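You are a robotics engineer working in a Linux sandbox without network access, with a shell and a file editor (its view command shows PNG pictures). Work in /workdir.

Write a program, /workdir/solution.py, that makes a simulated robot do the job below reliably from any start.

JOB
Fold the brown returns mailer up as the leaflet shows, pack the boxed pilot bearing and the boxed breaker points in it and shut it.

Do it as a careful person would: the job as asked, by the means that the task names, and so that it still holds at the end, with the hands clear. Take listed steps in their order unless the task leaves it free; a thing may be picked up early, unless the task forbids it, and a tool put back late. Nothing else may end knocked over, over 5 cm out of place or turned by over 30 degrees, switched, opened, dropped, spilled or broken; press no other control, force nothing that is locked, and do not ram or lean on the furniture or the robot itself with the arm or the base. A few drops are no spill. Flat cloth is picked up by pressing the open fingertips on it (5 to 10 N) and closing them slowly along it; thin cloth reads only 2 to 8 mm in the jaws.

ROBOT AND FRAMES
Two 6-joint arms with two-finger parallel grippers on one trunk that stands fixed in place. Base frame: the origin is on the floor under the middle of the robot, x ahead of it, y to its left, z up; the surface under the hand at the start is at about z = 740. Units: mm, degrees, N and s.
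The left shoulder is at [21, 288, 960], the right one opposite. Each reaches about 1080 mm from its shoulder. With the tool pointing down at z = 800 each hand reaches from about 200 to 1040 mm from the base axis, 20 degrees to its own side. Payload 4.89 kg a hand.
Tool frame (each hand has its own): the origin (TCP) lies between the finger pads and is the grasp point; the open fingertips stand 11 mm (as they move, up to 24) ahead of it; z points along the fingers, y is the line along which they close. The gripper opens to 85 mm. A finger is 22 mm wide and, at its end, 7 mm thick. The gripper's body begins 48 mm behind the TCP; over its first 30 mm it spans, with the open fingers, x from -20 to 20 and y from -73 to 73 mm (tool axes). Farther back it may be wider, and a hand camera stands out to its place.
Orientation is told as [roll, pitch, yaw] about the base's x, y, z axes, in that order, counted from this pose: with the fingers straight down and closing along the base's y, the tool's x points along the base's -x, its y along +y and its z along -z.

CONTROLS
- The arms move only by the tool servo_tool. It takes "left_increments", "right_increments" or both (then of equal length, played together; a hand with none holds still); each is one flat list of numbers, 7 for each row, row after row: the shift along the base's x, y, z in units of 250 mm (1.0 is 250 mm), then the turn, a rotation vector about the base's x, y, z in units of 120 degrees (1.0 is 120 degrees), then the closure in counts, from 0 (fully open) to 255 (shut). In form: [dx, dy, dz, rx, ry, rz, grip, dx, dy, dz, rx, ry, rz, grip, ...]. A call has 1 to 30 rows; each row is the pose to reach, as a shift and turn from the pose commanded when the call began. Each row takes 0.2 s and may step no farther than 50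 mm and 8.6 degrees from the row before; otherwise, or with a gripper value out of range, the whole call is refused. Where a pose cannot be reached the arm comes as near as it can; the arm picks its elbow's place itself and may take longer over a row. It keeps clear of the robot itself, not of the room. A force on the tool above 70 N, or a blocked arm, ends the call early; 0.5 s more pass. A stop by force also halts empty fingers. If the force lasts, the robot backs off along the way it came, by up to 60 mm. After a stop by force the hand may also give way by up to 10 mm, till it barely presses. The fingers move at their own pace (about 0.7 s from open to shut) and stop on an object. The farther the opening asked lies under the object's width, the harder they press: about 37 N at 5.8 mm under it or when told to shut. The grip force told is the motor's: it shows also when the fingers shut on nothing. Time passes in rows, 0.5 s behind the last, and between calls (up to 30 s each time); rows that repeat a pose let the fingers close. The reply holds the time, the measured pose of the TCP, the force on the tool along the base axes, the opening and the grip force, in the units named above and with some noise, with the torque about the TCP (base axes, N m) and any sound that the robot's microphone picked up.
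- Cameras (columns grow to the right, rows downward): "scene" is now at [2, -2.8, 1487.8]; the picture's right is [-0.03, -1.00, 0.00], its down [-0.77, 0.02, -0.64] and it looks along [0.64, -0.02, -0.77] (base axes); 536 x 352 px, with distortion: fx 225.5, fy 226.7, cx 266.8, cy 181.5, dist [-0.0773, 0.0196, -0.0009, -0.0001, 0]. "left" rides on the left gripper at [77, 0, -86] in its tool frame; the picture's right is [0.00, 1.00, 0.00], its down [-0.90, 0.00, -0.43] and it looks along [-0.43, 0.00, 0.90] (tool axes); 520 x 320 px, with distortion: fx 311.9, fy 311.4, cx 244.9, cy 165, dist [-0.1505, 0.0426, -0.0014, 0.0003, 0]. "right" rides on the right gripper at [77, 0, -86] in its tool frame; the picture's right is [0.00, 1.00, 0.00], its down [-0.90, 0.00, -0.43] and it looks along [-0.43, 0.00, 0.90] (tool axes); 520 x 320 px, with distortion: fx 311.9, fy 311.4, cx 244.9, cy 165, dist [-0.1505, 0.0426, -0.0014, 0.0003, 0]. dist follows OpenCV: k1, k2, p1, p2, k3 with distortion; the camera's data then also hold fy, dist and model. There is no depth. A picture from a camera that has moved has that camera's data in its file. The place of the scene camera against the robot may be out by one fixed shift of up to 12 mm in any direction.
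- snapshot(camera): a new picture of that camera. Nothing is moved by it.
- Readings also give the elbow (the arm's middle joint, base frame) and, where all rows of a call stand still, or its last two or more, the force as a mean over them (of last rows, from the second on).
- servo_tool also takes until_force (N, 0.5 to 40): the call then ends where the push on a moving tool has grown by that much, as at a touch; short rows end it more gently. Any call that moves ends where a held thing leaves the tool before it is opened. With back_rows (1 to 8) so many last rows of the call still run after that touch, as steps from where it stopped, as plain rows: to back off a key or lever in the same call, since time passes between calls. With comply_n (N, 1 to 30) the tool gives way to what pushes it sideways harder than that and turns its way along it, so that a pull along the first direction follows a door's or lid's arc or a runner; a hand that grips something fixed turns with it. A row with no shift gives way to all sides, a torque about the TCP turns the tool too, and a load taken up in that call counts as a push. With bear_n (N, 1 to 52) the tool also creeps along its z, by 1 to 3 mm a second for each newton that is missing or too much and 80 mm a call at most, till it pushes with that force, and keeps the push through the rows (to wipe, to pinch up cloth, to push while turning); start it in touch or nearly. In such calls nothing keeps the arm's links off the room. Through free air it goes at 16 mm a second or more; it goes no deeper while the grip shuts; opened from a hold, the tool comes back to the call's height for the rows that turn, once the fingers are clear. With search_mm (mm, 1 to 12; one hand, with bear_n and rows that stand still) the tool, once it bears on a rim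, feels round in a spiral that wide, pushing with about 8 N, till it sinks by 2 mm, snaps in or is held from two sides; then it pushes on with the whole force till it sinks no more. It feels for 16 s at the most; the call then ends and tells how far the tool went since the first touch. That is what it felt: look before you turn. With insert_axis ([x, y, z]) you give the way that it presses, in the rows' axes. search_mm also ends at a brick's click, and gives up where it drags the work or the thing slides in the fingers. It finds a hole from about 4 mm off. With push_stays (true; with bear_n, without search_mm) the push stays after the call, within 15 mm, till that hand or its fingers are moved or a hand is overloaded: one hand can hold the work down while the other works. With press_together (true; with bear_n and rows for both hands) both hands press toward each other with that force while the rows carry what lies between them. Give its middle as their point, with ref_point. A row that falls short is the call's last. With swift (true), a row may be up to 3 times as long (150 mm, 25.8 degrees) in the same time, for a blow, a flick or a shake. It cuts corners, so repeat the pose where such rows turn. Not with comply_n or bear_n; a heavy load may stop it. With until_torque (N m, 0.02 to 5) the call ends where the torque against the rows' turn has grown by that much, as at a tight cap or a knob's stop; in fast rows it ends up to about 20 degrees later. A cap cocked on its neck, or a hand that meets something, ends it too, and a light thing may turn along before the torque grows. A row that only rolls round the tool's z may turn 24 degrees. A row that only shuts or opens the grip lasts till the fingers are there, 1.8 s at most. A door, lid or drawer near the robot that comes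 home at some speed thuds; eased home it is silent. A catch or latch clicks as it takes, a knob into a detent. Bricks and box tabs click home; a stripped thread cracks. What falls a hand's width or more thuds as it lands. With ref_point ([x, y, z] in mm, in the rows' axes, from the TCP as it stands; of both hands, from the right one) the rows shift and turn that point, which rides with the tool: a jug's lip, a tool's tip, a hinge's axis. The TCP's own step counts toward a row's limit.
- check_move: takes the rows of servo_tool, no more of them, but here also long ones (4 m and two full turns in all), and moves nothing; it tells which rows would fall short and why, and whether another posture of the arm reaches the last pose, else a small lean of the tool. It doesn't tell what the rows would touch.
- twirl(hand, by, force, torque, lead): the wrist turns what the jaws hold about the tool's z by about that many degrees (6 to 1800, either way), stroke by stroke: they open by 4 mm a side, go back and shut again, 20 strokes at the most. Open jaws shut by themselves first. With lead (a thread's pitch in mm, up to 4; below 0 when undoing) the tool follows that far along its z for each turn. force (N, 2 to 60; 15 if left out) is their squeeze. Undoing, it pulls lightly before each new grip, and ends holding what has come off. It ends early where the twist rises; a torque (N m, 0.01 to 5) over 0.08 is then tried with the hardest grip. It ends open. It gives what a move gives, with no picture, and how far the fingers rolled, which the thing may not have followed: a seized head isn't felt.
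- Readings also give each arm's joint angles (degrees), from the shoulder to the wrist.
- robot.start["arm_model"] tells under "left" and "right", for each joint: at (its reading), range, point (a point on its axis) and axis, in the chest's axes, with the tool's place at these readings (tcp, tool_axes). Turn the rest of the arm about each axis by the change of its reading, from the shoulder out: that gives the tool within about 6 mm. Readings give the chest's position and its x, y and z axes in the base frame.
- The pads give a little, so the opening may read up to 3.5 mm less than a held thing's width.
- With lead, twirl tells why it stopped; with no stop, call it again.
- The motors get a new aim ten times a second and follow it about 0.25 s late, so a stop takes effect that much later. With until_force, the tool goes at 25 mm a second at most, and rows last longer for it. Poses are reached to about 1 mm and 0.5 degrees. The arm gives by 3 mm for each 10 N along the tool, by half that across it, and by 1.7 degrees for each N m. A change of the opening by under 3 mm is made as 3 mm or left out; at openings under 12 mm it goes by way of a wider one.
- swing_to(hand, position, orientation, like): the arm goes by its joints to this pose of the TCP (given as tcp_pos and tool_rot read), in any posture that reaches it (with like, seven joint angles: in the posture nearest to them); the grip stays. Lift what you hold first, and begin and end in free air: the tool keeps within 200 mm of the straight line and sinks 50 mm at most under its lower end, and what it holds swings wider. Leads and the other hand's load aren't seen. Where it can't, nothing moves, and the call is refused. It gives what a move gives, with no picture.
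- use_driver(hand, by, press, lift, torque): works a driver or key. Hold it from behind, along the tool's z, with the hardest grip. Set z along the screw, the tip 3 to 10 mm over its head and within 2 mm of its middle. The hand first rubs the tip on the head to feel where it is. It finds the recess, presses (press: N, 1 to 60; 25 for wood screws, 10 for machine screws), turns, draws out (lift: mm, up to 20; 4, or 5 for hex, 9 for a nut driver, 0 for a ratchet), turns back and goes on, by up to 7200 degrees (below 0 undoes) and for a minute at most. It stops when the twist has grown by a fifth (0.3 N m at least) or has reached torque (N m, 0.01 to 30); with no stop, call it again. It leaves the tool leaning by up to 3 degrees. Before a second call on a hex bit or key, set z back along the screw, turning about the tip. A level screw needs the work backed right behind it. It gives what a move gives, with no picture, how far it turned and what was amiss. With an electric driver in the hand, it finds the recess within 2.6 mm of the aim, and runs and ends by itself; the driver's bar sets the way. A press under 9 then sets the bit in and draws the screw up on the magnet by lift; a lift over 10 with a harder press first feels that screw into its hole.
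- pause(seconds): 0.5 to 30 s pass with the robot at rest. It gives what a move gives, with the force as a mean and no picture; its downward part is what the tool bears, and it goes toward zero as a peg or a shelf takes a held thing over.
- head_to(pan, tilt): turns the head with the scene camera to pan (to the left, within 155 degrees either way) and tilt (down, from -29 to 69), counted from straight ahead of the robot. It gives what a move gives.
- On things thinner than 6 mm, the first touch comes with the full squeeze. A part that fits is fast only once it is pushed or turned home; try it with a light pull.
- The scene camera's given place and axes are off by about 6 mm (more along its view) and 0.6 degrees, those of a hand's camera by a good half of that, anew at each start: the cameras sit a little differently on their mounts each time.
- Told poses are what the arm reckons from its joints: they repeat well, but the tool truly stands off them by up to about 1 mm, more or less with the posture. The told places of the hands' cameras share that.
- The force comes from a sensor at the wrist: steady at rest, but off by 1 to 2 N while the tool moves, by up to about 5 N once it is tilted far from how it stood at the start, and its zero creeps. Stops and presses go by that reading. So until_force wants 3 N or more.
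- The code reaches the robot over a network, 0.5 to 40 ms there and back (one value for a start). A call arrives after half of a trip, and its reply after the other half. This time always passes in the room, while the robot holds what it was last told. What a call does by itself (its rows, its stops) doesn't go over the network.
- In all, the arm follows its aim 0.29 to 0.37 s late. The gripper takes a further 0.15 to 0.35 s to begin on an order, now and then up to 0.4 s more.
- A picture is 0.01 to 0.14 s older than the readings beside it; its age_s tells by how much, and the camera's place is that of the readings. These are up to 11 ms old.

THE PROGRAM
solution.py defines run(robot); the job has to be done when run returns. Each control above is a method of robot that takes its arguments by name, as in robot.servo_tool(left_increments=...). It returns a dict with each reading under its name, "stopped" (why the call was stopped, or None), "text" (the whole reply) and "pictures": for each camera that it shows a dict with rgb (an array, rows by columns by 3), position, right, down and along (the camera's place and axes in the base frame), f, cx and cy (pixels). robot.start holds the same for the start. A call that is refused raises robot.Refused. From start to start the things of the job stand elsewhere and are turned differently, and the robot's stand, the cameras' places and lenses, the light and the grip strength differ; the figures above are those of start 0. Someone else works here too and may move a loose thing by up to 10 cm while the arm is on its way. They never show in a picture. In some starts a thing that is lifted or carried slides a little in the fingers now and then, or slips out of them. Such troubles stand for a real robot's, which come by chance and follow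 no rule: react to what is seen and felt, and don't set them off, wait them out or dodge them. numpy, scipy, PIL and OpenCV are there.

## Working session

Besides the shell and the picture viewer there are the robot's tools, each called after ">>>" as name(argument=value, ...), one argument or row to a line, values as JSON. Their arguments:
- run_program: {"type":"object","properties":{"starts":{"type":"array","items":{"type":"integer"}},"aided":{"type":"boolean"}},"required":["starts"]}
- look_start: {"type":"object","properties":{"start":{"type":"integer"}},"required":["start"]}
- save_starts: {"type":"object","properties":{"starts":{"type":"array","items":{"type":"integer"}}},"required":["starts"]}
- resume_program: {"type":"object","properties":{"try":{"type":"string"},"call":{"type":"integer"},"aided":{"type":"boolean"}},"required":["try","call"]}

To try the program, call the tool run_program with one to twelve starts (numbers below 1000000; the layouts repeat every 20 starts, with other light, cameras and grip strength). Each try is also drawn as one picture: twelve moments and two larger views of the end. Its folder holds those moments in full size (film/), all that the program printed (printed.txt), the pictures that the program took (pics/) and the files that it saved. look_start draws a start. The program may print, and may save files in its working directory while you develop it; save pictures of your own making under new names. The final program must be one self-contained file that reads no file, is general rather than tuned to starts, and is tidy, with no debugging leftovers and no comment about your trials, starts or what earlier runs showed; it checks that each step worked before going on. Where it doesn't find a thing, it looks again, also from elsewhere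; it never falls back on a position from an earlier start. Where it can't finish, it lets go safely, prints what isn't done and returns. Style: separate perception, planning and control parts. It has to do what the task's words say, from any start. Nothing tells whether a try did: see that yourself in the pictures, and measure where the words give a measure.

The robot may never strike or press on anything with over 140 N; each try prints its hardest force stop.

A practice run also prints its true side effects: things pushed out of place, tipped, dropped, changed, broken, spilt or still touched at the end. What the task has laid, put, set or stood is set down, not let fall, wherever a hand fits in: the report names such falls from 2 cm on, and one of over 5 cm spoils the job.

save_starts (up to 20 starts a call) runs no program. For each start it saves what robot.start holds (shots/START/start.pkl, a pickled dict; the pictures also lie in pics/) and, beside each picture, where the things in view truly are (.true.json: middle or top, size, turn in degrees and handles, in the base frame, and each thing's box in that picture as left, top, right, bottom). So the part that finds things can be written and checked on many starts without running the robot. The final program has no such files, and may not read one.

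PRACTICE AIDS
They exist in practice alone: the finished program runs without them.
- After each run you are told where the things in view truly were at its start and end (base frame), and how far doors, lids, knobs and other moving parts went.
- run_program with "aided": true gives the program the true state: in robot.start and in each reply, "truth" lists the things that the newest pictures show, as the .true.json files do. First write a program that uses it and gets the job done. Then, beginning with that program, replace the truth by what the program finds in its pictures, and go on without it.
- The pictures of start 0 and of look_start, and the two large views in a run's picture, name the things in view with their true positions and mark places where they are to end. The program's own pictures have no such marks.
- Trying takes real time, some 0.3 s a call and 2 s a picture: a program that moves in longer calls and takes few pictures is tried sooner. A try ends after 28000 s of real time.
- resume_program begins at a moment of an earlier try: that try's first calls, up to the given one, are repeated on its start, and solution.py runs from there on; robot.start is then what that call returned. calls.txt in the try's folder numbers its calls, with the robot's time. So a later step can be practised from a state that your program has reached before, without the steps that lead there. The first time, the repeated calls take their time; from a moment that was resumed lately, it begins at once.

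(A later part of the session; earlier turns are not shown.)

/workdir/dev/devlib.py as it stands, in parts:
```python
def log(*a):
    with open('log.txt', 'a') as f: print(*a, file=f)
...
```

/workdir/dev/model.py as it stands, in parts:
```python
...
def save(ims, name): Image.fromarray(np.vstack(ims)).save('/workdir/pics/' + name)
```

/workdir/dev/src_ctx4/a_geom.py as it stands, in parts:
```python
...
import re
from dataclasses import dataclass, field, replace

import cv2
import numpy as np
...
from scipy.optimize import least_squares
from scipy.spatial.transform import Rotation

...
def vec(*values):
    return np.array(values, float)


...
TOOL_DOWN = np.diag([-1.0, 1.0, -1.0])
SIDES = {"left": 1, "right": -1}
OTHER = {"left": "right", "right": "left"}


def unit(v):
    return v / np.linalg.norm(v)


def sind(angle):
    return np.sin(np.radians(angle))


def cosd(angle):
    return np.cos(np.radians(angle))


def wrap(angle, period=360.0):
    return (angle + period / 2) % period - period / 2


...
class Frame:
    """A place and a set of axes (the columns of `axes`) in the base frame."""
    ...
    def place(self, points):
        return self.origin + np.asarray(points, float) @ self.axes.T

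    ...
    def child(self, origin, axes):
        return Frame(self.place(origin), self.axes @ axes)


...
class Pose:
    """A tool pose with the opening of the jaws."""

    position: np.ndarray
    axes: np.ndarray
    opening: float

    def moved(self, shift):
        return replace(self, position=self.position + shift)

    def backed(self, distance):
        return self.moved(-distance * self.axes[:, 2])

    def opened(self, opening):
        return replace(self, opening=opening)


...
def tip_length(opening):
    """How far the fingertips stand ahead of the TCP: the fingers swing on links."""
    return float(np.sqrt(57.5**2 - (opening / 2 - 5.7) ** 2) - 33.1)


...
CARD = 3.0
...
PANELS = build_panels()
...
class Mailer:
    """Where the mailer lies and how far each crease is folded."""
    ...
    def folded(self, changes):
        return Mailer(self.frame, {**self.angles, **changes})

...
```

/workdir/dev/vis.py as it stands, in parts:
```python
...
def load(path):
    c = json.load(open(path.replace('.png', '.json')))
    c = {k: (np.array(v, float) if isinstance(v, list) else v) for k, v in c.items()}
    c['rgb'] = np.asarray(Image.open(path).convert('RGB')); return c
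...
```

```bash
cd /workdir && cat > src/b_see.py <<'EOF'
from a_geom import *  # dev
# ======================================================================================
# Perception: colours, outlines and the camera mounts
# ======================================================================================

CAMERAS = ("scene", "left", "right")
MOUNT_SPREAD = {"scene": vec(8, 8, 10, 0.6, 0.6, 0.6), "left": vec(3, 3, 4, 0.4, 0.4, 0.4)}
MOUNT_SPREAD["right"] = MOUNT_SPREAD["left"]


def sample(image, pixels, blank=0):
    """The image's values at the given (column, row) places, `blank` outside it."""
    column, row = np.moveaxis(np.rint(np.clip(pixels, -9, 9999)).astype(int), -1, 0)
    inside = (row >= 0) & (row < image.shape[0]) & (column >= 0) & (column < image.shape[1])
    return np.where(inside, image[row * inside, column * inside], blank)


class Picture:
    """A picture with its pixels sorted by colour.  `kind` is +1 on card, -1 on the table and 0 elsewhere."""

    def __init__(self, camera, data, mounts):
        self.camera, self.mounts = camera, mounts
        axes = np.column_stack([data["right"], data["down"], data["along"]]).astype(float)
        self.told = Frame(vec(*data["position"]), axes)
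        self.focal, self.centre, self.lens = vec(data["f"], data["fy"]), vec(data["cx"], data["cy"]), vec(*data["dist"])
        self.rgb = np.asarray(data["rgb"], np.float32)
        self.smooth = cv2.GaussianBlur(self.rgb, (0, 0), 0.8)
        logs = np.log(self.smooth + 4.0)
        self.tint = logs[..., ::2] - logs[..., 1:2]

    def sort(self, table_tint):
        """Sort the pixels by how their red and blue shares differ from those of the table."""
        for radius in (0.14, 0.1, 0.1):
            near = (np.abs(self.tint - table_tint) < radius).all(-1) & (self.smooth[..., 0] < 235)
            if near.mean() > 0.03:
                table_tint = np.median(self.tint[near], axis=0)
        red, blue = np.moveaxis(self.tint - table_tint, -1, 0)
        glare, lit = self.smooth[..., 0] > 246, self.smooth[..., 1] > 14
        self.colours = {"yellow": lit & (blue < -0.36) & (red > 0.05), "blue": (self.smooth[..., 2] > 25) & (blue > 0.45)}
        plain = lit & (blue > -0.36) & (blue < 0.13)
        card = (plain & (red > 0.16)) | (glare & (blue > -0.36))
        table = plain & ~card & (red > -0.2)
        self.kind = card.astype(np.int8) - table.astype(np.int8)
        return self

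    @property
    def frame(self):
        mount = self.mounts[self.camera]
        return self.told.child(mount[:3], Rotation.from_rotvec(mount[3:], degrees=True).as_matrix())

    def project(self, points):
        local = self.frame.local(points)
        flat = local[..., :2] / np.maximum(local[..., 2:], 15.0)
        x, y = np.moveaxis(flat, -1, 0)
        k1, k2, p1, p2, k3 = self.lens
        r2 = np.minimum(x * x + y * y, 4.0)
        skew = np.stack([2 * p1 * x * y + p2 * (r2 + 2 * x * x), p1 * (r2 + 2 * y * y) + 2 * p2 * x * y], -1)
        return (flat * (1 + r2 * (k1 + r2 * (k2 + r2 * k3)))[..., None] + skew) * self.focal + self.centre

    def on_level(self, pixel, height):
        """The point at this height that is seen at `pixel`."""
        lens = np.array([[self.focal[0], 0, self.centre[0]], [0, self.focal[1], self.centre[1]], [0, 0, 1]])
        ray = self.frame.axes @ vec(*cv2.undistortPoints(vec(*pixel)[None, None], lens, self.lens).ravel(), 1)
        return self.frame.origin + ray * (height - self.frame.origin[2]) / ray[2]

    @cached_property
    def edges(self):
        """Where card meets table, to a fraction of a pixel, with the normals that point to the table."""
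        card = (self.kind > 0).astype(np.uint8)
        soft = cv2.GaussianBlur(card.astype(np.float32), (0, 0), 1.3)
        rows, columns = np.nonzero(card > cv2.erode(card, cv2.getStructuringElement(cv2.MORPH_CROSS, (3, 3))))
        normals = -np.column_stack([cv2.Sobel(soft, -1, *order)[rows, columns] for order in ((1, 0), (0, 1))])
        normals /= np.maximum(np.linalg.norm(normals, axis=1, keepdims=True), 1e-6)
        points = np.column_stack([columns, rows]) + 0.5 * normals
        clean = np.ones(len(points), bool)
        for distance in (2.5, 3.5):
            clean &= sample(self.kind, points - distance * normals) > 0
            clean &= sample(self.kind, points + distance * normals) < 0
        points, normals = points[clean], normals[clean]
        steps = np.linspace(-3, 3, 13)
        columns, rows = np.moveaxis(points[:, None] + steps[:, None] * normals[:, None], -1, 0)
        profile = np.stack([ndimage.map_coordinates(self.rgb[..., c], [rows, columns], order=1) for c in range(3)], -1)
        contrast = profile[:, :1] - profile[:, -1:]
        share = ((profile - profile[:, -1:]) * contrast).sum(-1) / np.maximum((contrast**2).sum(-1), 1.0)
        shift = 0.5 * (np.clip(share, 0, 1).sum(1) - 0.5) - 3.0
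        return points + shift[:, None] * normals, normals


# --------------------------------------------------------------------------------------
# The mailer's outline in pictures
# --------------------------------------------------------------------------------------


def rim_samples(outline, spacing=6.0):
    """Points along a counter-clockwise outline, and their outward normals."""
    points, normals = [], []
    for a, b in zip(outline, np.roll(outline, -1, axis=0)):
        count = int(np.linalg.norm(b - a) / spacing + 0.5)
        points += [(*(a + (b - a) * (k + 0.5) / count), 0) for k in range(count)]
        normals += [unit(vec(b[1] - a[1], a[0] - b[0], 0)) for _ in range(count)]
    return np.array(points), np.array(normals)


RIMS = {name: rim_samples(panel.outline) for name, panel in PANELS.items()}


def rims(mailer):
    """The rim points of all panels with the normals of the rim and of the face there."""
    parts = []
    for name, (points, normals) in RIMS.items():
        panel = mailer.panel(name)
        parts.append((panel.place(points), normals @ panel.axes.T, np.tile(panel.axes[:, 2], (len(points), 1))))
    return [np.vstack(column) for column in zip(*parts)]


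def silhouette(mailer, picture):
    mask = np.zeros(picture.kind.shape, np.uint8)
    for name, panel in PANELS.items():
        corners = np.vstack([np.insert(panel.outline, 2, z, axis=1) for z in (-CARD / 2, CARD / 2)])
        pixels = np.clip(picture.project(mailer.panel(name).place(corners)), -3000, 3000)
        cv2.fillConvexPoly(mask, cv2.convexHull((pixels * 8).astype(np.int32)), 1, shift=3)
    return mask


def coverage(mailer, pictures):
    """How much more card than table the mailer would cover, in square millimetres."""
    total = 0.0
    for picture in pictures:
        scale = np.linalg.norm(mailer.frame.origin - picture.frame.origin) / picture.focal[0]
        total += picture.kind[silhouette(mailer, picture) > 0].sum(dtype=int) * scale**2
    return total


class Outline:
    """Those rim points of the mailer that form its outline in one picture."""

    def __init__(self, mailer, picture):
        points, normals, faces = rims(mailer)
        sight = picture.frame.origin - points
        corner = -np.sign((sight * normals).sum(1) * (sight * faces).sum(1))[:, None]
        points = points + corner * faces * CARD / 2
        pixels = picture.project(points)
        across = (picture.project(points + np.cross(faces, normals)) - pixels)[:, ::-1] * [1, -1]
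        across *= np.sign(((picture.project(points + normals + corner * faces) - pixels) * across).sum(1))[:, None]
        across /= np.maximum(np.linalg.norm(across, axis=1, keepdims=True), 1e-9)
        depth = picture.frame.local(points)[:, 2]
        self.index = np.flatnonzero((sample(silhouette(mailer, picture), pixels + 2.5 * across, 1) == 0) & (depth > 40))
        self.picture, self.corner = picture, corner[self.index]
        self.points, self.pixels, self.across = points[self.index], pixels[self.index], across[self.index]
        self.scale = picture.focal[0] / depth[self.index]

    def pair(self, reach):
        """Give each point its nearest edge, weighted down where that lies over `reach` millimetres off."""
        points, normals = self.picture.edges
        self.goal, self.weight = self.pixels, np.zeros(len(self.pixels))
        if len(points) and len(self.pixels):
            _, nearest = KDTree(np.hstack([points, 10 * normals])).query(np.hstack([self.pixels, 10 * self.across]))
            self.goal = points[nearest]
            gap = (np.linalg.norm(self.goal - self.pixels, axis=1) - 0.4) / np.maximum(reach * self.scale, 0.8)
            alike = (normals[nearest] * self.across).sum(1) > 0.8
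            self.weight = alike * np.clip(1 - (gap / 2) ** 2, 0, 1)
        return self

    def errors(self, points, faces, bloom):
        pixels = self.picture.project(points[self.index] + self.corner * faces[self.index] * CARD / 2)
        return self.weight * (((pixels - self.goal) * self.across).sum(1) + bloom)

    def votes(self):
        """How many points lie on an edge, and how many have table within or card beyond them."""
        reach = (2.5 + 2.5 * self.scale)[:, None] * self.across
        wrong = (sample(self.picture.kind, self.pixels - reach) < 0) | (sample(self.picture.kind, self.pixels + reach) > 0)
        right = self.pair(1.5).weight > 0.3
        return right.sum(), (wrong & ~right).sum()


def fit_mailer(guess, pictures, creases=(), calibrate=False):
    """Move the mailer and the named creases, and the cameras if asked, till the outlines lie on the edges."""
    mounts = pictures[0].mounts
    cameras = CAMERAS if calibrate else ()
    spread = np.concatenate(
        [vec(30, 30, 15), np.full(len(creases), 12.0), np.full(len(pictures), 0.3), *[MOUNT_SPREAD[c] for c in cameras]]
    )

    def apply(values):
        pose, bends, blooms, errors = np.split(values * spread, np.cumsum([3, len(creases), len(pictures)]))
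        mounts.update(zip(cameras, errors.reshape(-1, 6)))
        frame = Frame.flat(*guess.frame.origin + vec(*pose[:2], 0), guess.frame.yaw + pose[2])
        return Mailer(frame, guess.angles).folded({c: guess.angle(c) + b for c, b in zip(creases, bends)}), blooms

    def errors(values, outlines):
        mailer, blooms = apply(values)
        points, _, faces = rims(mailer)
        return np.concatenate([values] + [o.errors(points, faces, bloom) for o, bloom in zip(outlines, blooms)])

    values = np.zeros(len(spread))
    for reach in (14, 10, 7, 5, 3.5, 2.5, 1.5, 1.5):
        outlines = [Outline(apply(values)[0], picture).pair(reach) for picture in pictures]
        now = errors(values, outlines)
        slopes = np.column_stack([errors(values + d, outlines) - now for d in 0.01 * np.eye(len(values))]) / 0.01
        values = values - np.linalg.lstsq(slopes, now, rcond=None)[0]
    return apply(values)[0]


def agreement(mailer, pictures):
    """The share of the visible outline that the pictures bear out; 0 if little of it is seen."""
    right, wrong = np.sum([Outline(mailer, picture).votes() for picture in pictures], axis=0)
    return right / (right + wrong) if right >= 25 else 0.0


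def search_mailer(guess, pictures, shift, swing):
    """The best place for the mailer's shape within `shift` millimetres and `swing` degrees of the guess."""
    steps = np.arange(-shift, shift + 1, 12.0)
    offsets = np.stack(np.meshgrid(steps, steps, [0.0]), -1).reshape(-1, 1, 3)
    turns = np.arange(-swing, swing + 1, 6.0)
    scores = np.zeros((len(turns), len(offsets)))
    for row, angle in zip(scores, turns):
        mailer = Mailer(Frame.flat(*guess.frame.origin, guess.frame.yaw + angle), guess.angles)
        for picture in pictures:
            outline = Outline(mailer, picture)
            points, outward = outline.points[::3], outline.across[::3] @ picture.frame.axes[:, :2].T
            for side in (-1, 1):
                row -= side * sample(picture.kind, picture.project(points + side * 11 * outward + offsets)).sum(1)
    best_turn, best_offset = np.unravel_index(scores.argmax(), scores.shape)
    frame = Frame.flat(*guess.frame.origin + offsets[best_offset, 0], guess.frame.yaw + turns[best_turn])
    return Mailer(frame, guess.angles)
EOF
python3 - <<'EOF'
import re
p='/workdir/src/a_geom.py'; t=open(p).read()
t=t.replace("from dataclasses import dataclass, field, replace\n","from dataclasses import dataclass, field, replace\nfrom functools import cached_property\n")
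t=t.replace("from scipy.spatial.transform import Rotation","from scipy.spatial import KDTree\nfrom scipy.spatial.transform import Rotation")
t=t.replace('OTHER = {"left": "right", "right": "left"}\n','OTHER = {"left": "right", "right": "left"}\nTABLE = 740.0\n')
open(p,'w').write(t)
EOF
cat > dev/t1.py <<'EOF'
import sys,time; sys.path[:0]=['/workdir/src','/workdir/dev']
from b_see import *
import vis, json
from PIL import Image
np.set_printoptions(precision=1,suppress=True,linewidth=200)
for n,p in PANELS.items():
    o=p.outline; assert (o[:,0]*np.roll(o[:,1],-1)-o[:,1]*np.roll(o[:,0],-1)).sum()>0,n
def classes(p):
    im=(p.rgb*0.35).astype('u1'); im[p.kind>0]+=np.array([150,60,0],'u1'); im[p.kind<0]+=np.array([0,110,0],'u1'); im[p.colours['yellow']]=(255,255,0); im[p.colours['blue']]=(0,0,255); return im
if __name__=='__main__':
  ims=[]
  for s in range(20):
    T={t['name']:t for t in json.load(open(f'shots/{s}/pics/000_scene.true.json'))['things']}
    t=T['brown returns mailer']; mounts={c:np.zeros(6) for c in CAMERAS}
    P=[Picture(c,vis.load(f'shots/{s}/pics/000_{c}.png'),mounts) for c in CAMERAS]
    G=np.stack(np.meshgrid(np.arange(520,780,10.),np.arange(-500,500,10.),[TABLE]),-1).reshape(-1,3)
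    px=P[0].project(G); tint=np.array([np.median(sample(P[0].tint[...,k],px)) for k in (0,1)])
    [p.sort(tint) for p in P]
    t0=time.time(); m=search_mailer(Mailer(Frame.flat(600,0,TABLE,0)),P[:1],240,180); t1=time.time()
    m1=fit_mailer(m,P[:1]); a1=agreement(m1,P[:1]); m2=fit_mailer(m1,P,calibrate=True); t2=time.time()
    e=lambda m:np.r_[m.frame.origin[:2]-t['centre'][:2],wrap(m.frame.yaw-t['yaw']-90)]
    print(s,e(m),e(m1),'%.2f'%a1,e(m2),[Outline(m2,p).votes() for p in P],'%.1f %.1f'%(t1-t0,t2-t1),mounts['scene'])
    if s in (5,8,10,11,16,7): ims.append(np.hstack([cv2.resize(classes(p),(520,320),interpolation=0) for p in P]))
  Image.fromarray(np.vstack(ims)).save('pics/cls.png')
EOF
python3 dev/t1.py | sed 's/np.int64//g'
```

```text
0 [-20.  11.  -3.] [-11.    2.    0.2] 0.94 [ 1.1 -0.5  0. ] [((204), (14)), ((184), (14)), ((153), (2))] 2.1 0.4 [ 1.4  4.7 17.9  0.8  0.   0.3]
1 [6. 0. 1.] [ 0.3 -1.1 -0.2] 0.94 [5.3 0.3 0.3] [((213), (12)), ((120), (14)), ((197), (23))] 1.5 0.3 [ 3.5  0.6  4.1  0.3 -0.3 -0.3]
2 [28.  1.  1.] [22.7  2.7 -0.3] 0.79 [-0.  -2.8  0.1] [((209), (20)), ((114), (4)), ((80), (1))] 1.3 0.3 [-4.  11.3 13.3 -0.4  0.5 -0.2]
3 [ -2. -10.   1.] [ 1.2 -8.1  0. ] 0.92 [-2.5 -0.7 -0.1] [((212), (13)), ((153), (16)), ((100), (36))] 1.2 0.3 [-0.1 10.1 13.3  0.5 -0.4  0.1]
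4 [7. 4. 2.] [5.4 2.9 0.8] 0.90 [ 2.1  3.3 -0.1] [((209), (23)), ((81), (1)), ((127), (3))] 1.2 0.3 [ 0.9  6.7  9.9  0.3 -0.   0.7]
5 [ 1. 16.  2.] [ 3.6 11.8  0.4] 0.83 [ 0.6 -3.9  0.4] [((186), (39)), ((110), (39)), ((136), (11))] 1.3 0.3 [ 5.5  4.4  6.   0.1  0.6 -0.2]
6 [ 1. -1. -2.] [ 2.5  1.3 -0. ] 0.96 [ 3.5  3.  -0.3] [((217), (10)), ((104), (3)), ((181), (20))] 1.0 0.3 [ 2.9  9.4  0.9  0.6 -0.3  0.4]
7 [ 17. -10.   0.] [ 24.4 -11.6  -0.1] 0.82 [ 5.6  4.6 -0.2] [((196), (19)), ((126), (6)), ((44), (62))] 1.2 0.3 [-5.4  9.7 16.8 -0.2 -0.5 -0.1]
8 [8. 8. 1.] [9.2 4.3 0.7] 0.95 [-0.   4.   0.4] [((216), (9)), ((103), (2)), ((231), (35))] 1.1 0.3 [-4.9  9.9  8.4  0.2  0.4  0.1]
9 [10. 17. -3.] [ 6.2  7.7 -0.2] 0.71 [-0.5  1.4 -0.4] [((160), (63)), ((117), (1)), ((108), (1))] 1.2 0.3 [ 3.3  1.3  9.2 -0.2  0.1  0.2]
10 [-3. 17.  3.] [-3.8 14.   0.9] 0.69 [-0.4 -0.1  0.3] [((151), (66)), ((99), (8)), ((205), (54))] 1.2 0.3 [ 1.2 -0.8 15.1  0.2  0.7  0.3]
11 [ 4. 12. -3.] [13.6 10.5 -0.2] 0.95 [-2.2  4.3 -0.2] [((207), (6)), ((118), (10)), ((61), (43))] 1.1 0.3 [ 4.3  6.2  0.7 -0.3 -0.1  0. ]
12 [ 6. 16.  0.] [14.6 10.3  1.1] 0.93 [-0.2  1.3  0.5] [((209), (11)), ((125), (20)), ((192), (35))] 1.2 0.3 [ 7.1 10.7  1.6  0.   0.1  0.5]
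13 [ 4.  4. -1.] [ 8.8  2.7 -0. ] 0.83 [ 0.1 -1.7  0.4] [((200), (15)), ((64), (1)), ((86), (1))] 1.3 0.3 [ 1.   2.9 12.9 -0.3  0.2 -0.3]
14 [-12. -12.   0.] [-12.9  -8.1  -0.6] 0.89 [ 2.9 -0.9 -0.4] [((194), (20)), ((73), (3)), ((148), (10))] 1.3 0.3 [-5.7 -3.6  8.2  0.6 -0.  -0.2]
15 [23. -8.  3.] [19.4  3.6  0.6] 0.77 [ 1.2 -2.1  0.4] [((181), (44)), ((136), (22)), ((107), (29))] 1.2 0.4 [ 5.3 11.7  5.9 -0.1  0.   0.1]
16 [9. 3. 2.] [7.5 1.7 0.1] 0.87 [ 0.4 -2.2  0.3] [((200), (26)), ((106), (2)), ((114), (3))] 1.2 0.3 [-2.3  0.3 20.  -0.3  0.2  0. ]
17 [1. 1. 3.] [ 0.2 -4.4  0.5] 0.96 [-0.7 -0.6 -0.1] [((216), (11)), ((176), (17)), ((123), (4))] 1.2 0.3 [ 1.2  6.5  5.7  0.4 -0.2  0.6]
18 [9. 6. 0.] [9.8 0.9 0.6] 0.97 [ 1.8 -1.9  0.4] [((221), (5)), ((158), (16)), ((140), (4))] 1.2 0.3 [ 3.   6.6  9.1  0.  -0.   0.2]
19 [ 21. -14.   1.] [ 17.3 -11.4  -1.2] 0.94 [-0.3  2.8 -0.6] [((210), (16)), ((96), (3)), ((159), (27))] 1.2 0.3 [-7.  16.5  3.6  0.3 -0.6 -0.5]
```

View /workdir/pics/cls.png

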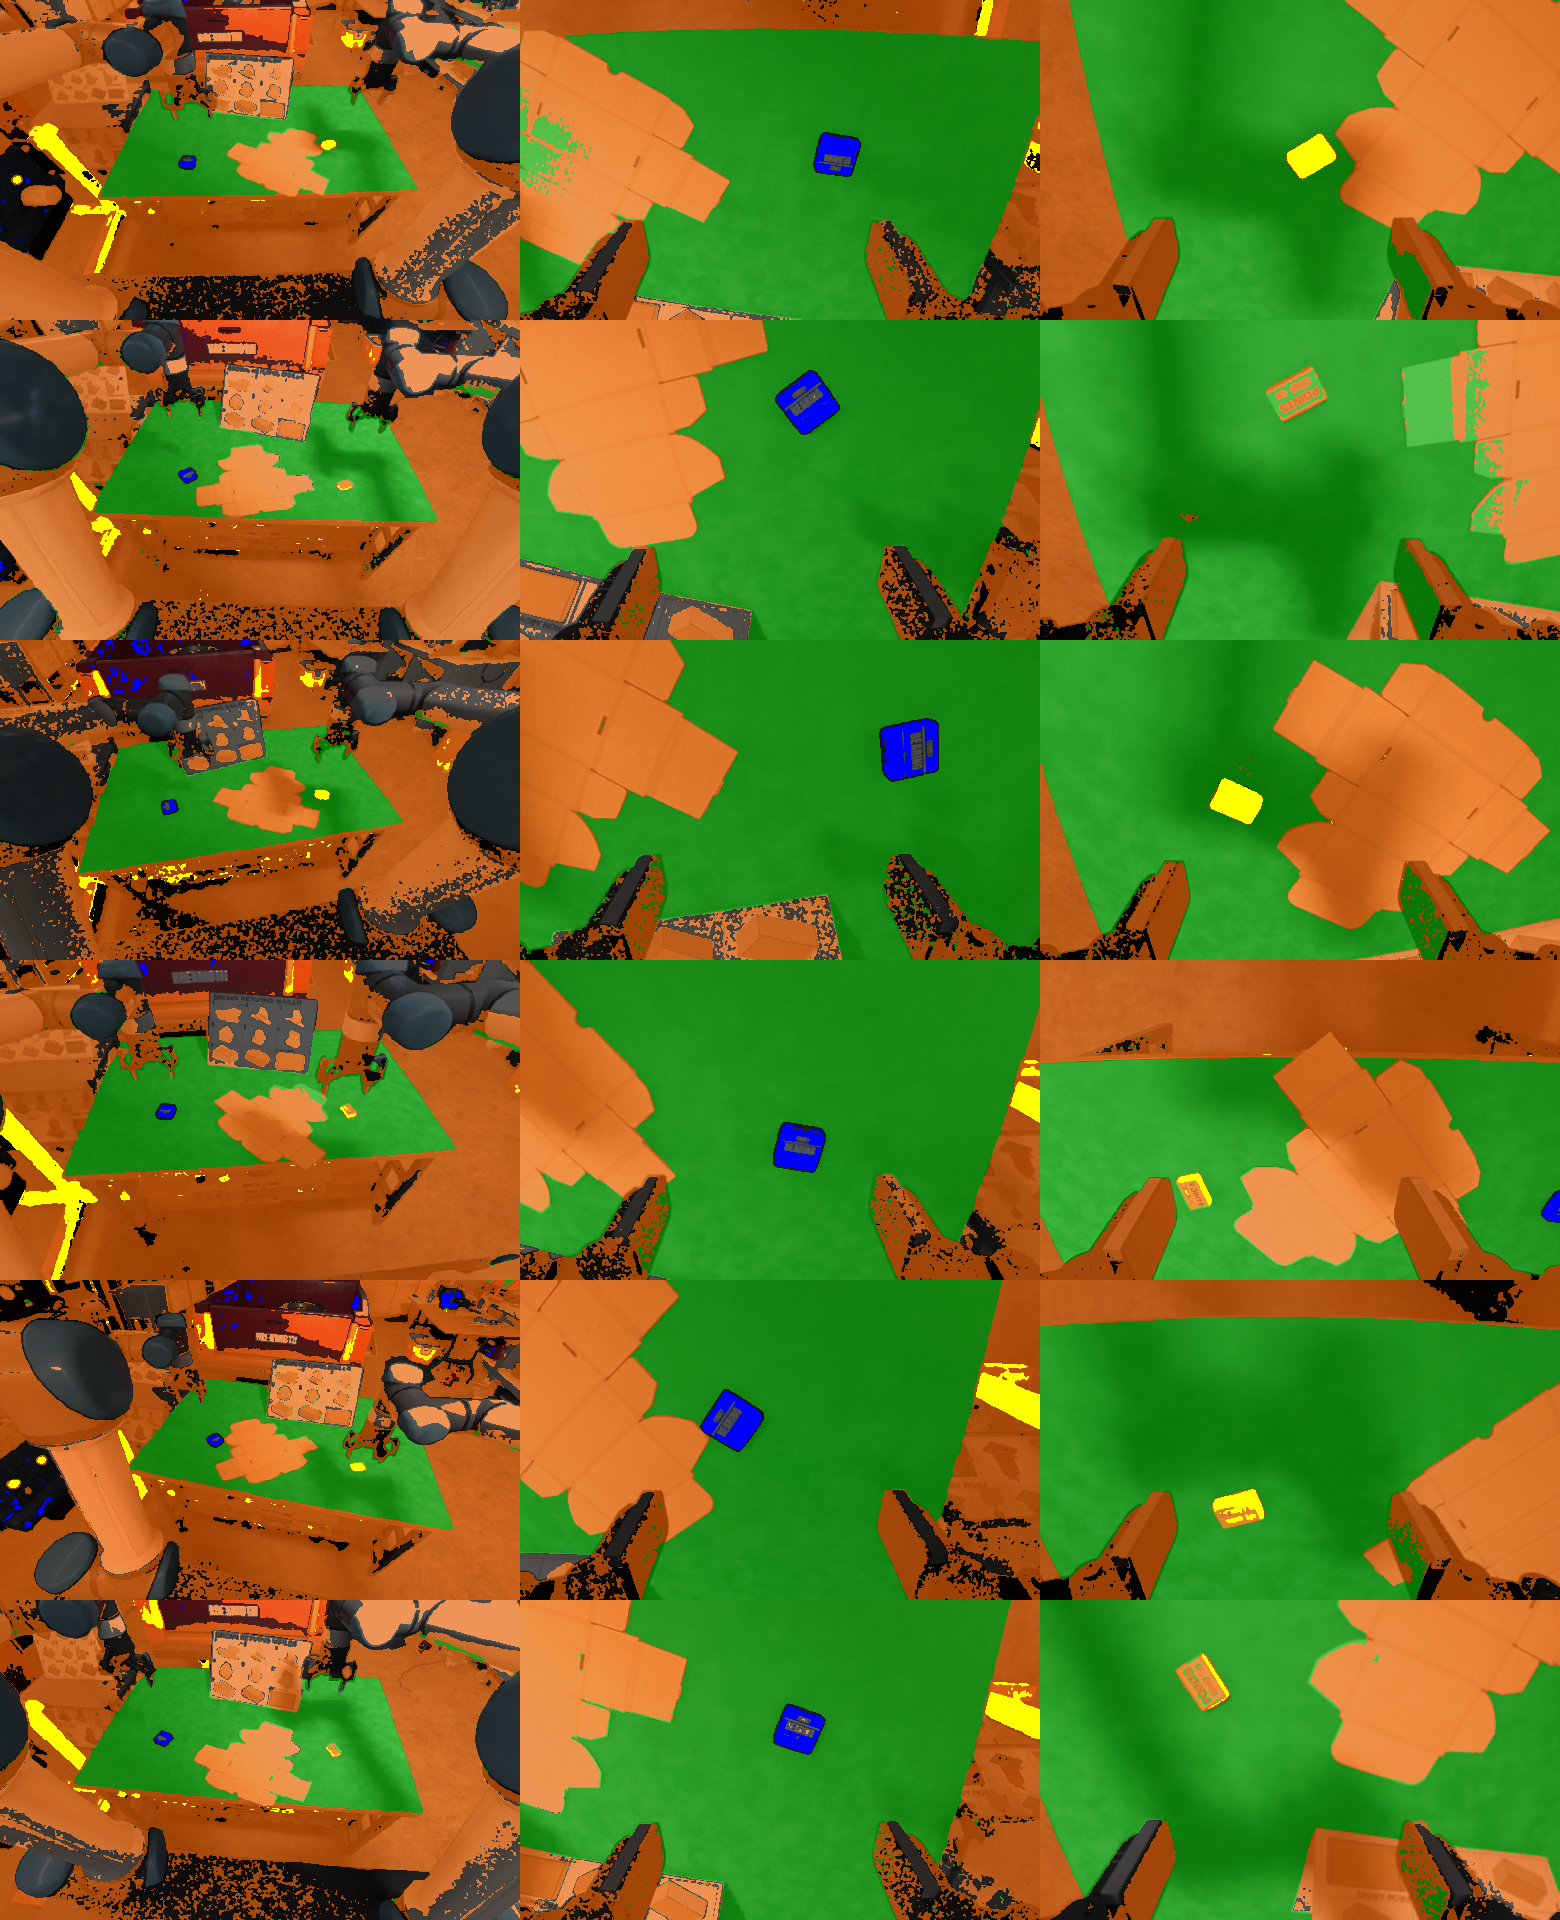

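```bash
cd /workdir && cat > dev/t2.py <<'EOF'
from t1 import *
np.set_printoptions(precision=2,suppress=True,linewidth=200)
crops=[]
for s in range(20):
    T={t['name']:t for t in json.load(open(f'shots/{s}/pics/000_scene.true.json'))['things']}
    t=T['brown returns mailer']; mounts={c:np.zeros(6) for c in CAMERAS}; m=Mailer(Frame.flat(*t['centre'][:2],740,t['yaw']+90))
    out='%2d'%s
    for c in ('right',):
        p=Picture(c,vis.load(f'shots/{s}/pics/000_{c}.png'),mounts).sort(vec(-.12,-.21))
        sil=silhouette(m,p); card=cv2.erode(sil,np.ones((15,15),'u1'))>0; card[200:]=False
        tab=(p.kind<0)&(cv2.dilate(sil,np.ones((21,21),'u1'))==0); tab=cv2.erode(tab.astype('u1'),np.ones((9,9),'u1'))>0
        fing=np.vstack([p.smooth[250:290,85:115].reshape(-1,3),p.smooth[250:290,375:405].reshape(-1,3)])
        out+=' tableR %s cardR %s fingerR %s'%(np.percentile(p.smooth[tab][:,0],(1,50,99.9)).astype(int),np.percentile(p.smooth[card][:,0],(1,50,99)).astype(int) if card.any() else '',np.percentile(fing[:,0],(25,50,75)).astype(int))
        u,v=p.project(vec(*T['boxed breaker points']['centre'])).astype(int)
        if 45<u<475 and 45<v<275:
            crops.append(cv2.resize(p.rgb[v-45:v+45,u-45:u+45].astype('u1'),None,fx=2,fy=2)); Y=p.smooth[v-10:v+10,u-10:u+10].reshape(-1,3); out+=' yellow %s'%np.percentile(Y,75,axis=0).astype(int)
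    print(out)
crops+=[crops[0]*0]*(20-len(crops)); Image.fromarray(np.vstack([np.hstack(crops[i:i+7]) for i in (0,7,13)])).save('pics/yel.png')
EOF
cd dev && cd .. && PYTHONPATH=dev python3 dev/t2.py
```

```text
Traceback (most recent call last):
  File "/workdir/dev/t2.py", line 1, in <module>
    from t1 import *
  File "/workdir/dev/t1.py", line 2, in <module>
    from b_see import *
  File "/workdir/src/b_see.py", line 1, in <module>
    from a_geom import *  # dev
    ^^^^^^^^^^^^^^^^^^^^
  File "/workdir/src/a_geom.py", line 6, in <module>
    import cv2
ModuleNotFoundError: No module named 'cv2'
```

View /workdir/pics/yel.png

```text
The path /workdir/pics/yel.png does not exist. Please provide a valid path.
```

```bash
cd /workdir && python3 dev/t2.py
```

```text
 0 tableR [ 27  79 139] cardR [194 226 236] fingerR [19 27 49] yellow [234 225 138]
 1 tableR [ 23  98 149] cardR [ 74 204 239] fingerR [24 28 49] yellow [247 216  86]
 2 tableR [ 33  97 154] cardR [211 228 238] fingerR [33 35 66]
 3 tableR [ 29  91 153] cardR [102 196 226] fingerR [26 28 43] yellow [116  79   9]
 4 tableR [ 25  86 138] cardR [208 236 249] fingerR [24 27 64] yellow [235 196  72]
 5 tableR [ 30  94 159] cardR [149 222 244] fingerR [27 31 68] yellow [143 104  27]
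 6 tableR [ 26  86 135] cardR [108 192 234] fingerR [21 25 58] yellow [247 217  96]
 7 tableR [ 20 106 170] cardR [218 238 246] fingerR [20 28 56] yellow [237 236 206]
 8 tableR [ 28 106 150] cardR [108 228 254] fingerR [24 27 56] yellow [95 65  8]
 9 tableR [ 17  88 151] cardR [193 253 254] fingerR [17 23 54] yellow [253 242 126]
10 tableR [ 46 130 177] cardR [132 155 254] fingerR [41 46 51] yellow [251 248 172]
11 tableR [ 29  70 126] cardR [169 193 207] fingerR [22 25 57] yellow [207 201 114]
12 tableR [ 50 120 190] cardR [141 238 254] fingerR [ 40  41 113] yellow [249 242 139]
13 tableR [ 26  87 141] cardR [213 242 254] fingerR [21 29 71]
14 tableR [ 40 109 169] cardR [147 251 254] fingerR [ 31  36 105] yellow [171 129  36]
15 tableR [ 22  93 148] cardR [104 210 238] fingerR [22 27 49] yellow [127  86   8]
16 tableR [ 36 103 167] cardR [214 245 253] fingerR [32 35 68] yellow [249 242 178]
17 tableR [ 25  97 152] cardR [220 253 254] fingerR [24 31 43] yellow [194 146  43]
18 tableR [ 26 105 166] cardR [193 241 253] fingerR [26 35 61]
19 tableR [ 27  80 128] cardR [109 190 216] fingerR [20 25 61] yellow [185 146  34]
```

View /workdir/pics/yel.png

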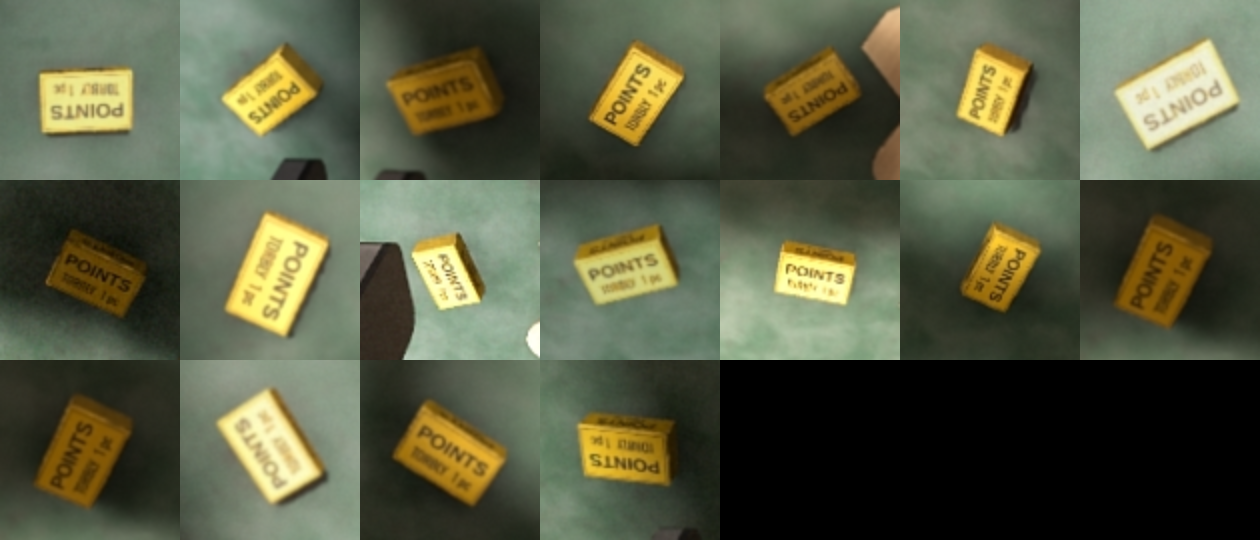

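```bash
cd /workdir && python3 - <<'EOF'
p='/workdir/src/b_see.py'; t=open(p).read()
a=t.index('    def sort(self'); b=t.index('    @property\n    def frame')
t=t[:a]+'''    def sort(self, table_tint):
        """Sort the pixels by how their red and blue shares differ from those of the table."""
        level = self.smooth[..., 0]
        for radius in (0.14, 0.1, 0.1):
            near = (np.abs(self.tint - table_tint) < radius).all(-1) & (level < GLARE)
            if near.mean() > 0.03:
                table_tint = np.median(self.tint[near], axis=0)
        red, blue = np.moveaxis(self.tint - table_tint, -1, 0)
        plain = (blue > -0.36) & (blue < 0.15)
        card = (plain & (red > 0.16) & (level > 48)) | (level > GLARE)
        table = plain & ~card & (np.abs(red) < 0.18) & (self.smooth[..., 1] > 14)
        self.kind = card.astype(np.int8) - table.astype(np.int8)
        self.colours = {"yellow": (level > 30) & (blue < -0.36), "blue": (self.smooth[..., 2] > 30) & (blue > 0.4)}
        self.hidden = np.zeros(level.shape, bool)
        return self

    def hide_fingers(self, tool):
        """Blank out the fingers of the hand that carries the camera."""
        inner, tip = tool.opening / 2 - 2, tip_length(tool.opening) + 3
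        corners = [(x, y, tip) for x in (-14, 14) for y in (inner, inner + 14)]
        corners += [(x, y, -45) for x in (-20, 20) for y in (inner, inner + 36)]
        for side in (-1, 1):
            self.hidden |= self.cover([Frame(tool.position, tool.axes).place(np.array(corners) * [1, side, 1])])
        self.kind[self.hidden] = 0
        return self

    def cover(self, solids):
        """The pixels that these convex solids, each given by its corners, cover."""
        mask = np.zeros(self.kind.shape, np.uint8)
        for corners in solids:
            pixels = np.clip(self.project(corners), -3000, 3000)
            cv2.fillConvexPoly(mask, cv2.convexHull((pixels * 8).astype(np.int32)), 1, shift=3)
        return mask > 0

'''+t[b:]
a=t.index('def silhouette('); b=t.index('def coverage(')
t=t[:a]+'''def silhouette(mailer, picture):
    return picture.cover([mailer.panel(name).place(slab) for name, slab in SLABS.items()])


'''+t[b:]
t=t.replace('''RIMS = {name: rim_samples(panel.outline) for name, panel in PANELS.items()}
''','''RIMS = {name: rim_samples(panel.outline) for name, panel in PANELS.items()}
SLABS = {name: np.vstack([np.insert(p.outline, 2, z * CARD, axis=1) for z in (-0.5, 0.5)]) for name, p in PANELS.items()}
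''')
t=t.replace("picture.kind[silhouette(mailer, picture) > 0]","picture.kind[silhouette(mailer, picture)]")
t=t.replace("np.flatnonzero((sample(silhouette(mailer, picture), pixels + 2.5 * across, 1) == 0) & (depth > 40))","np.flatnonzero(~sample(silhouette(mailer, picture), pixels + 2.5 * across, True) & (depth > 40))")
t=t.replace('''MOUNT_SPREAD["right"] = MOUNT_SPREAD["left"]
''','''MOUNT_SPREAD["right"] = MOUNT_SPREAD["left"]
GLARE = 197
''')
t+='''

# --------------------------------------------------------------------------------------
# The boxed parts and the table
# --------------------------------------------------------------------------------------

COMPASS = np.array([(cosd(a), sind(a)) for a in range(0, 360, 10)]).T


def fit_part(part, hull, picture, level):
    """The resting pose of the part that best fills the hull of pixels, and the misfit in millimetres."""
    seen = (hull @ COMPASS).max(0) + 0.3
    middle = picture.on_level(hull.mean(0), level + 10)
    scale = np.linalg.norm(middle - picture.frame.origin) / picture.focal[0]

    def errors(values, size):
        box = Box(Frame.flat(*values[:2], level + size[2] / 2, values[2]), size)
        return scale * ((picture.project(box.corners) @ COMPASS).max(0) - seen + values[3])

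    fits = []
    for penalty, size in zip((0.0, 0.3, 0.3), part.stances):
        for yaw in (0, 45, 90, 135):
            bounds = (vec(-np.inf, -np.inf, -np.inf, -1.5), vec(np.inf, np.inf, np.inf, 1.5))
            fit = least_squares(errors, vec(*middle[:2], yaw, 0), bounds=bounds, loss="soft_l1", args=(size,), max_nfev=25)
            box = Box(Frame.flat(*fit.x[:2], level + size[2] / 2, fit.x[2]), size)
            fits.append((np.abs(fit.fun).mean() + penalty * max(scale, 1.0), box))
    misfit, box = min(fits, key=lambda fit: fit[0])
    return box, misfit / max(scale, 1.0)


def find_part(part, picture, mailer):
    """The part as it lies on the table or on the mailer's flaps, or None if the picture does not show it."""
    carton = ndimage.binary_dilation(silhouette(mailer, picture), iterations=2)
    coloured = picture.colours[part.colour] & ~picture.hidden
    mask = coloured
    if part.colour == "yellow":
        # In glare the yellow box is as pale as the card.
        mask = ndimage.binary_opening(coloured | ((picture.kind > 0) & ~carton), iterations=1)
        mask &= ~ndimage.binary_dilation(ndimage.binary_fill_holes(ndimage.binary_dilation(picture.colours["blue"], iterations=2)))
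    count, labels = cv2.connectedComponents(ndimage.binary_dilation(mask, iterations=1).astype(np.uint8))
    found = []
    for label in np.flatnonzero(np.bincount(labels[mask], minlength=count) > 30):
        hull = cv2.convexHull(np.argwhere(mask & (labels == label))[:, ::-1].astype(np.int32))[:, 0]
        place = picture.on_level(hull.mean(0), TABLE + 10)
        area = cv2.contourArea(hull) * (np.linalg.norm(place - picture.frame.origin) / picture.focal[0]) ** 2
        inside = cv2.fillConvexPoly(np.zeros(mask.shape, np.uint8), hull, 1) > 0
        ring = ndimage.binary_dilation(inside, iterations=6) & ~ndimage.binary_dilation(inside, iterations=3)
        if 500 < area < 6500 and ((picture.kind < 0) | carton)[ring].mean() > 0.55:
            box, misfit = fit_part(part, hull.astype(float), picture, TABLE)
            print('    ', picture.camera, part.colour, place.round(), round(area), round(misfit, 2), coloured[inside].mean().round(2)) if VERBOSE else None  # dev
            if misfit < 2.0:
                found.append((misfit - coloured[inside].mean(), box))
    return min(found, key=lambda entry: entry[0])[1] if found else None


def map_table(picture, mailer):
    """The free table top, taking the mailer and small loose things for free."""
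    free = (picture.kind < 0) | ndimage.binary_dilation(silhouette(mailer, picture), iterations=3)
    free = ndimage.binary_fill_holes(ndimage.binary_closing(free, iterations=2))
    cells, bare = sample(free, picture.project(GRID), False), sample(picture.kind, picture.project(GRID)) < 0
    x, y = GRID[:, 0, 0], GRID[0, :, 1]
    front = np.median(x[ndimage.binary_opening(bare).argmax(0)][np.abs(y) < 400])
    cells &= (x >= front)[:, None]
    blocked = ~cells & (x > front + 200)[:, None]
    back = np.percentile(np.where(blocked.any(0), x[blocked.argmax(0)], x[-1])[np.abs(y) < 130], 10)
    return Table(front, back, ndimage.distance_transform_edt(np.pad(cells, 1))[1:-1, 1:-1] * CELL)
VERBOSE = False  # dev
'''
open(p,'w').write(t)
p='/workdir/src/a_geom.py'; t=open(p).read()
t+='''

# --------------------------------------------------------------------------------------
# The parts and the table
# --------------------------------------------------------------------------------------


@dataclass(frozen=True)
class Part:
    """A boxed part: its colour, the hand that packs it, and its sizes (length, width, height) on each face."""

    name: str
    colour: str
    stances: tuple


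BEARING = Part("boxed pilot bearing", "blue", ((52, 52, 19), (52, 19, 52)))
POINTS = Part("boxed breaker points", "yellow", ((56, 36, 18), (56, 18, 36), (36, 18, 56)))
PARTS = (POINTS, BEARING)


@dataclass(frozen=True)
class Box:
    """A block about the origin of `frame`."""

    frame: Frame
    size: tuple

    @property
    def corners(self):
        return self.frame.place(np.array(list(product((-0.5, 0.5), repeat=3))) * self.size)


CELL = 5.0
GRID = np.stack(np.meshgrid(np.arange(250, 1150, CELL), np.arange(-650, 651, CELL), TABLE, indexing="ij"), -1)[:, :, 0]


@dataclass(frozen=True)
class Table:
    """The table's front edge, where the leaflet begins, and each grid cell's distance from all that is not table."""

    front: float
    back: float
    room: np.ndarray
'''
t=t.replace("from functools import cached_property\n","from functools import cached_property\nfrom itertools import product\n")
open(p,'w').write(t)
EOF
cat > dev/t3.py <<'EOF'
from t1 import *
import pickle, b_see
def tool(S,h): return Pose(vec(*S[h+'_tcp_pos']),Rotation.from_euler('xyz',S[h+'_tool_rot'],degrees=True).as_matrix()@TOOL_DOWN,85)
ims=[]
for s in range(20):
    S=pickle.load(open(f'shots/{s}/start.pkl','rb'))
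    T={t['name']:t for t in json.load(open(f'shots/{s}/pics/000_scene.true.json'))['things']}
    t=T['brown returns mailer']; mounts={c:np.zeros(6) for c in CAMERAS}
    P=[Picture(c,S['pictures'][c],mounts).sort(vec(-.12,-.21)) for c in CAMERAS]
    [p.hide_fingers(tool(S,p.camera)) for p in P[1:]]
    m=search_mailer(Mailer(Frame.flat(*t['centre'][:2],TABLE,t['yaw']+90)),P[:1],36,6)
    m=fit_mailer(fit_mailer(m,P[:1]),P,calibrate=True); out='%2d %s %s'%(s,np.r_[m.frame.origin[:2]-t['centre'][:2],wrap(m.frame.yaw-t['yaw']-90)],['%.2f'%agreement(m,[p]) for p in P]); t0=time.time()
    for part,p in ((BEARING,P[0]),(BEARING,P[1]),(POINTS,P[0]),(POINTS,P[2])):
        b=find_part(part,p,m); q=T[part.name]
        out+=' | None' if b is None else ' | %s%s'%(np.r_[b.frame.origin[:2]-q['centre'][:2],wrap(b.frame.yaw-q['yaw'],90 if part is BEARING else 180)].round().astype(int),'' if b.size==part.stances[0] else '!')
    tb=map_table(P[0],m); print(out,tb.front,tb.back,'%.1f'%(time.time()-t0)); ims.append(np.clip(tb.room[::-1,::-1]*4+40*(tb.room[::-1,::-1]>0),0,255).astype('u1'))
Image.fromarray(np.vstack([np.hstack(ims[i:i+5]) for i in range(0,20,5)])).save('pics/room.png')
EOF
python3 dev/t3.py
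```

```text
 0 [-0.3 -0.1 -0. ] ['1.00', '0.97', '0.98'] | [ 0 -2  0] | [ 0 -3  0] | [-2  1  3] | [0 2 1] 425.0 910.0 0.3
 1 [ 5.3 -0.2  0.3] ['0.95', '0.96', '1.00'] | [ 7 -2 -1] | [ 5 -2  0] | [ 2  3 -5] | [ 2  2 -3] 380.0 860.0 0.5
 2 [-0.3 -2.7  0.2] ['0.91', '0.96', '0.99'] | [-1 -4 -1] | [-2 -7  1] | [-2 -2  3] | None 375.0 855.0 0.4
 3 [-4.1 -0.6 -0.2] ['0.95', '0.97', '0.94'] | [-3 -3  2] | [-3 -3  1] | [-7  1  1] | [-6  0 -2] 470.0 945.0 0.4
 4 [ 1.9  3.2 -0.1] ['0.90', '0.99', '0.96'] | [4 1 4] | [0 1 0] | [5 2 2] | [ 0  5 -1] 375.0 875.0 0.5
 5 [ 0.2 -3.7  0.4] ['0.84', '0.87', '0.96'] | [-2 -7 -3] | [-1 -2  0] | [ 3 -2 -6] | [ 0 -2  1] 475.0 950.0 0.5
 6 [ 2.5  2.8 -0.4] ['0.96', '0.99', '0.97'] | [4 1 3] | [ 2 -1  1] | [-3  7  1] | [0 5 2] 375.0 855.0 0.4
 7 [ 2.9  3.4 -0.2] ['0.92', '0.96', '0.99'] | [4 3 5] | [2 2 0] | [ 2  5 -5] | [ 2  6 -1] 475.0 925.0 0.5
 8 [0.  4.1 0.4] ['0.96', '0.98', '0.96'] | [-1  3 -4] | [-1  1  0] | [ -2   8 -17] | [-1  5  0] 425.0 900.0 0.5
 9 [-0.7  1.3 -0.3] ['0.84', '0.99', '0.99'] | [ 0  0 -3] | [-1  0  0] | [-4  3 -2] | [-2  2  0] 475.0 970.0 0.7
10 [-0.7  0.3  0.3] ['0.84', '0.99', '0.95'] | [ 0 -2 -1] | [-2 -3  0] | [-3  1 -2] | [ 0  4 -7] 525.0 1020.0 0.6
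11 [-2.1  4.4 -0.3] ['0.97', '0.96', '1.00'] | [1 3 4] | [-1  2  0] | [-6  6  1] | [-6  4 -1] 470.0 950.0 0.5
12 [-0.4  1.3  0.5] ['0.96', '0.94', '0.98'] | [-4  6  7] | [-3  2 -1] | [-2  3  4] | [0 3 1] 475.0 975.0 0.5
13 [ 0.1 -1.7  0.4] ['0.92', '0.98', '0.99'] | [-1 -4  1] | [-2 -2  0] | [ 1 -1 -1] | None 375.0 855.0 0.4
14 [ 2.2 -0.5 -0.4] ['0.92', '0.96', '0.96'] | [ 4 -3 -3] | None | [ 4  0 -4] | [ 1  0 -1] 375.0 865.0 0.3
15 [-0.3 -2.8  0.3] ['0.83', '0.88', '0.94'] | [ 1 -5  2] | None | [-4  0 -3] | [-1 -1 -1] 475.0 960.0 0.4
16 [-0.  -2.4  0.3] ['0.90', '0.98', '0.97'] | [-1 -4 -1] | [-2 -5  0] | [ 0 -1 -4] | [0 0 1] 375.0 845.0 0.5
17 [-1.9 -0.7 -0.2] ['0.95', '0.97', '0.97'] | [-3 -3 -6] | [-2 -2 -1] | [-1  1 -3] | [-3  3  0] 470.0 935.0 0.6
18 [ 1.7 -2.   0.4] ['0.98', '0.95', '0.97'] | [ 0 -2 -2] | [-1 -3 -1] | [ 2  0 -4] | [0 0 1] 425.0 900.0 0.5
19 [-1.3  2.9 -0.6] ['0.94', '0.97', '0.99'] | [1 0 4] | [-2  1  1] | [-4  6  2] | [-4  5 -1] 420.0 905.0 0.5
```

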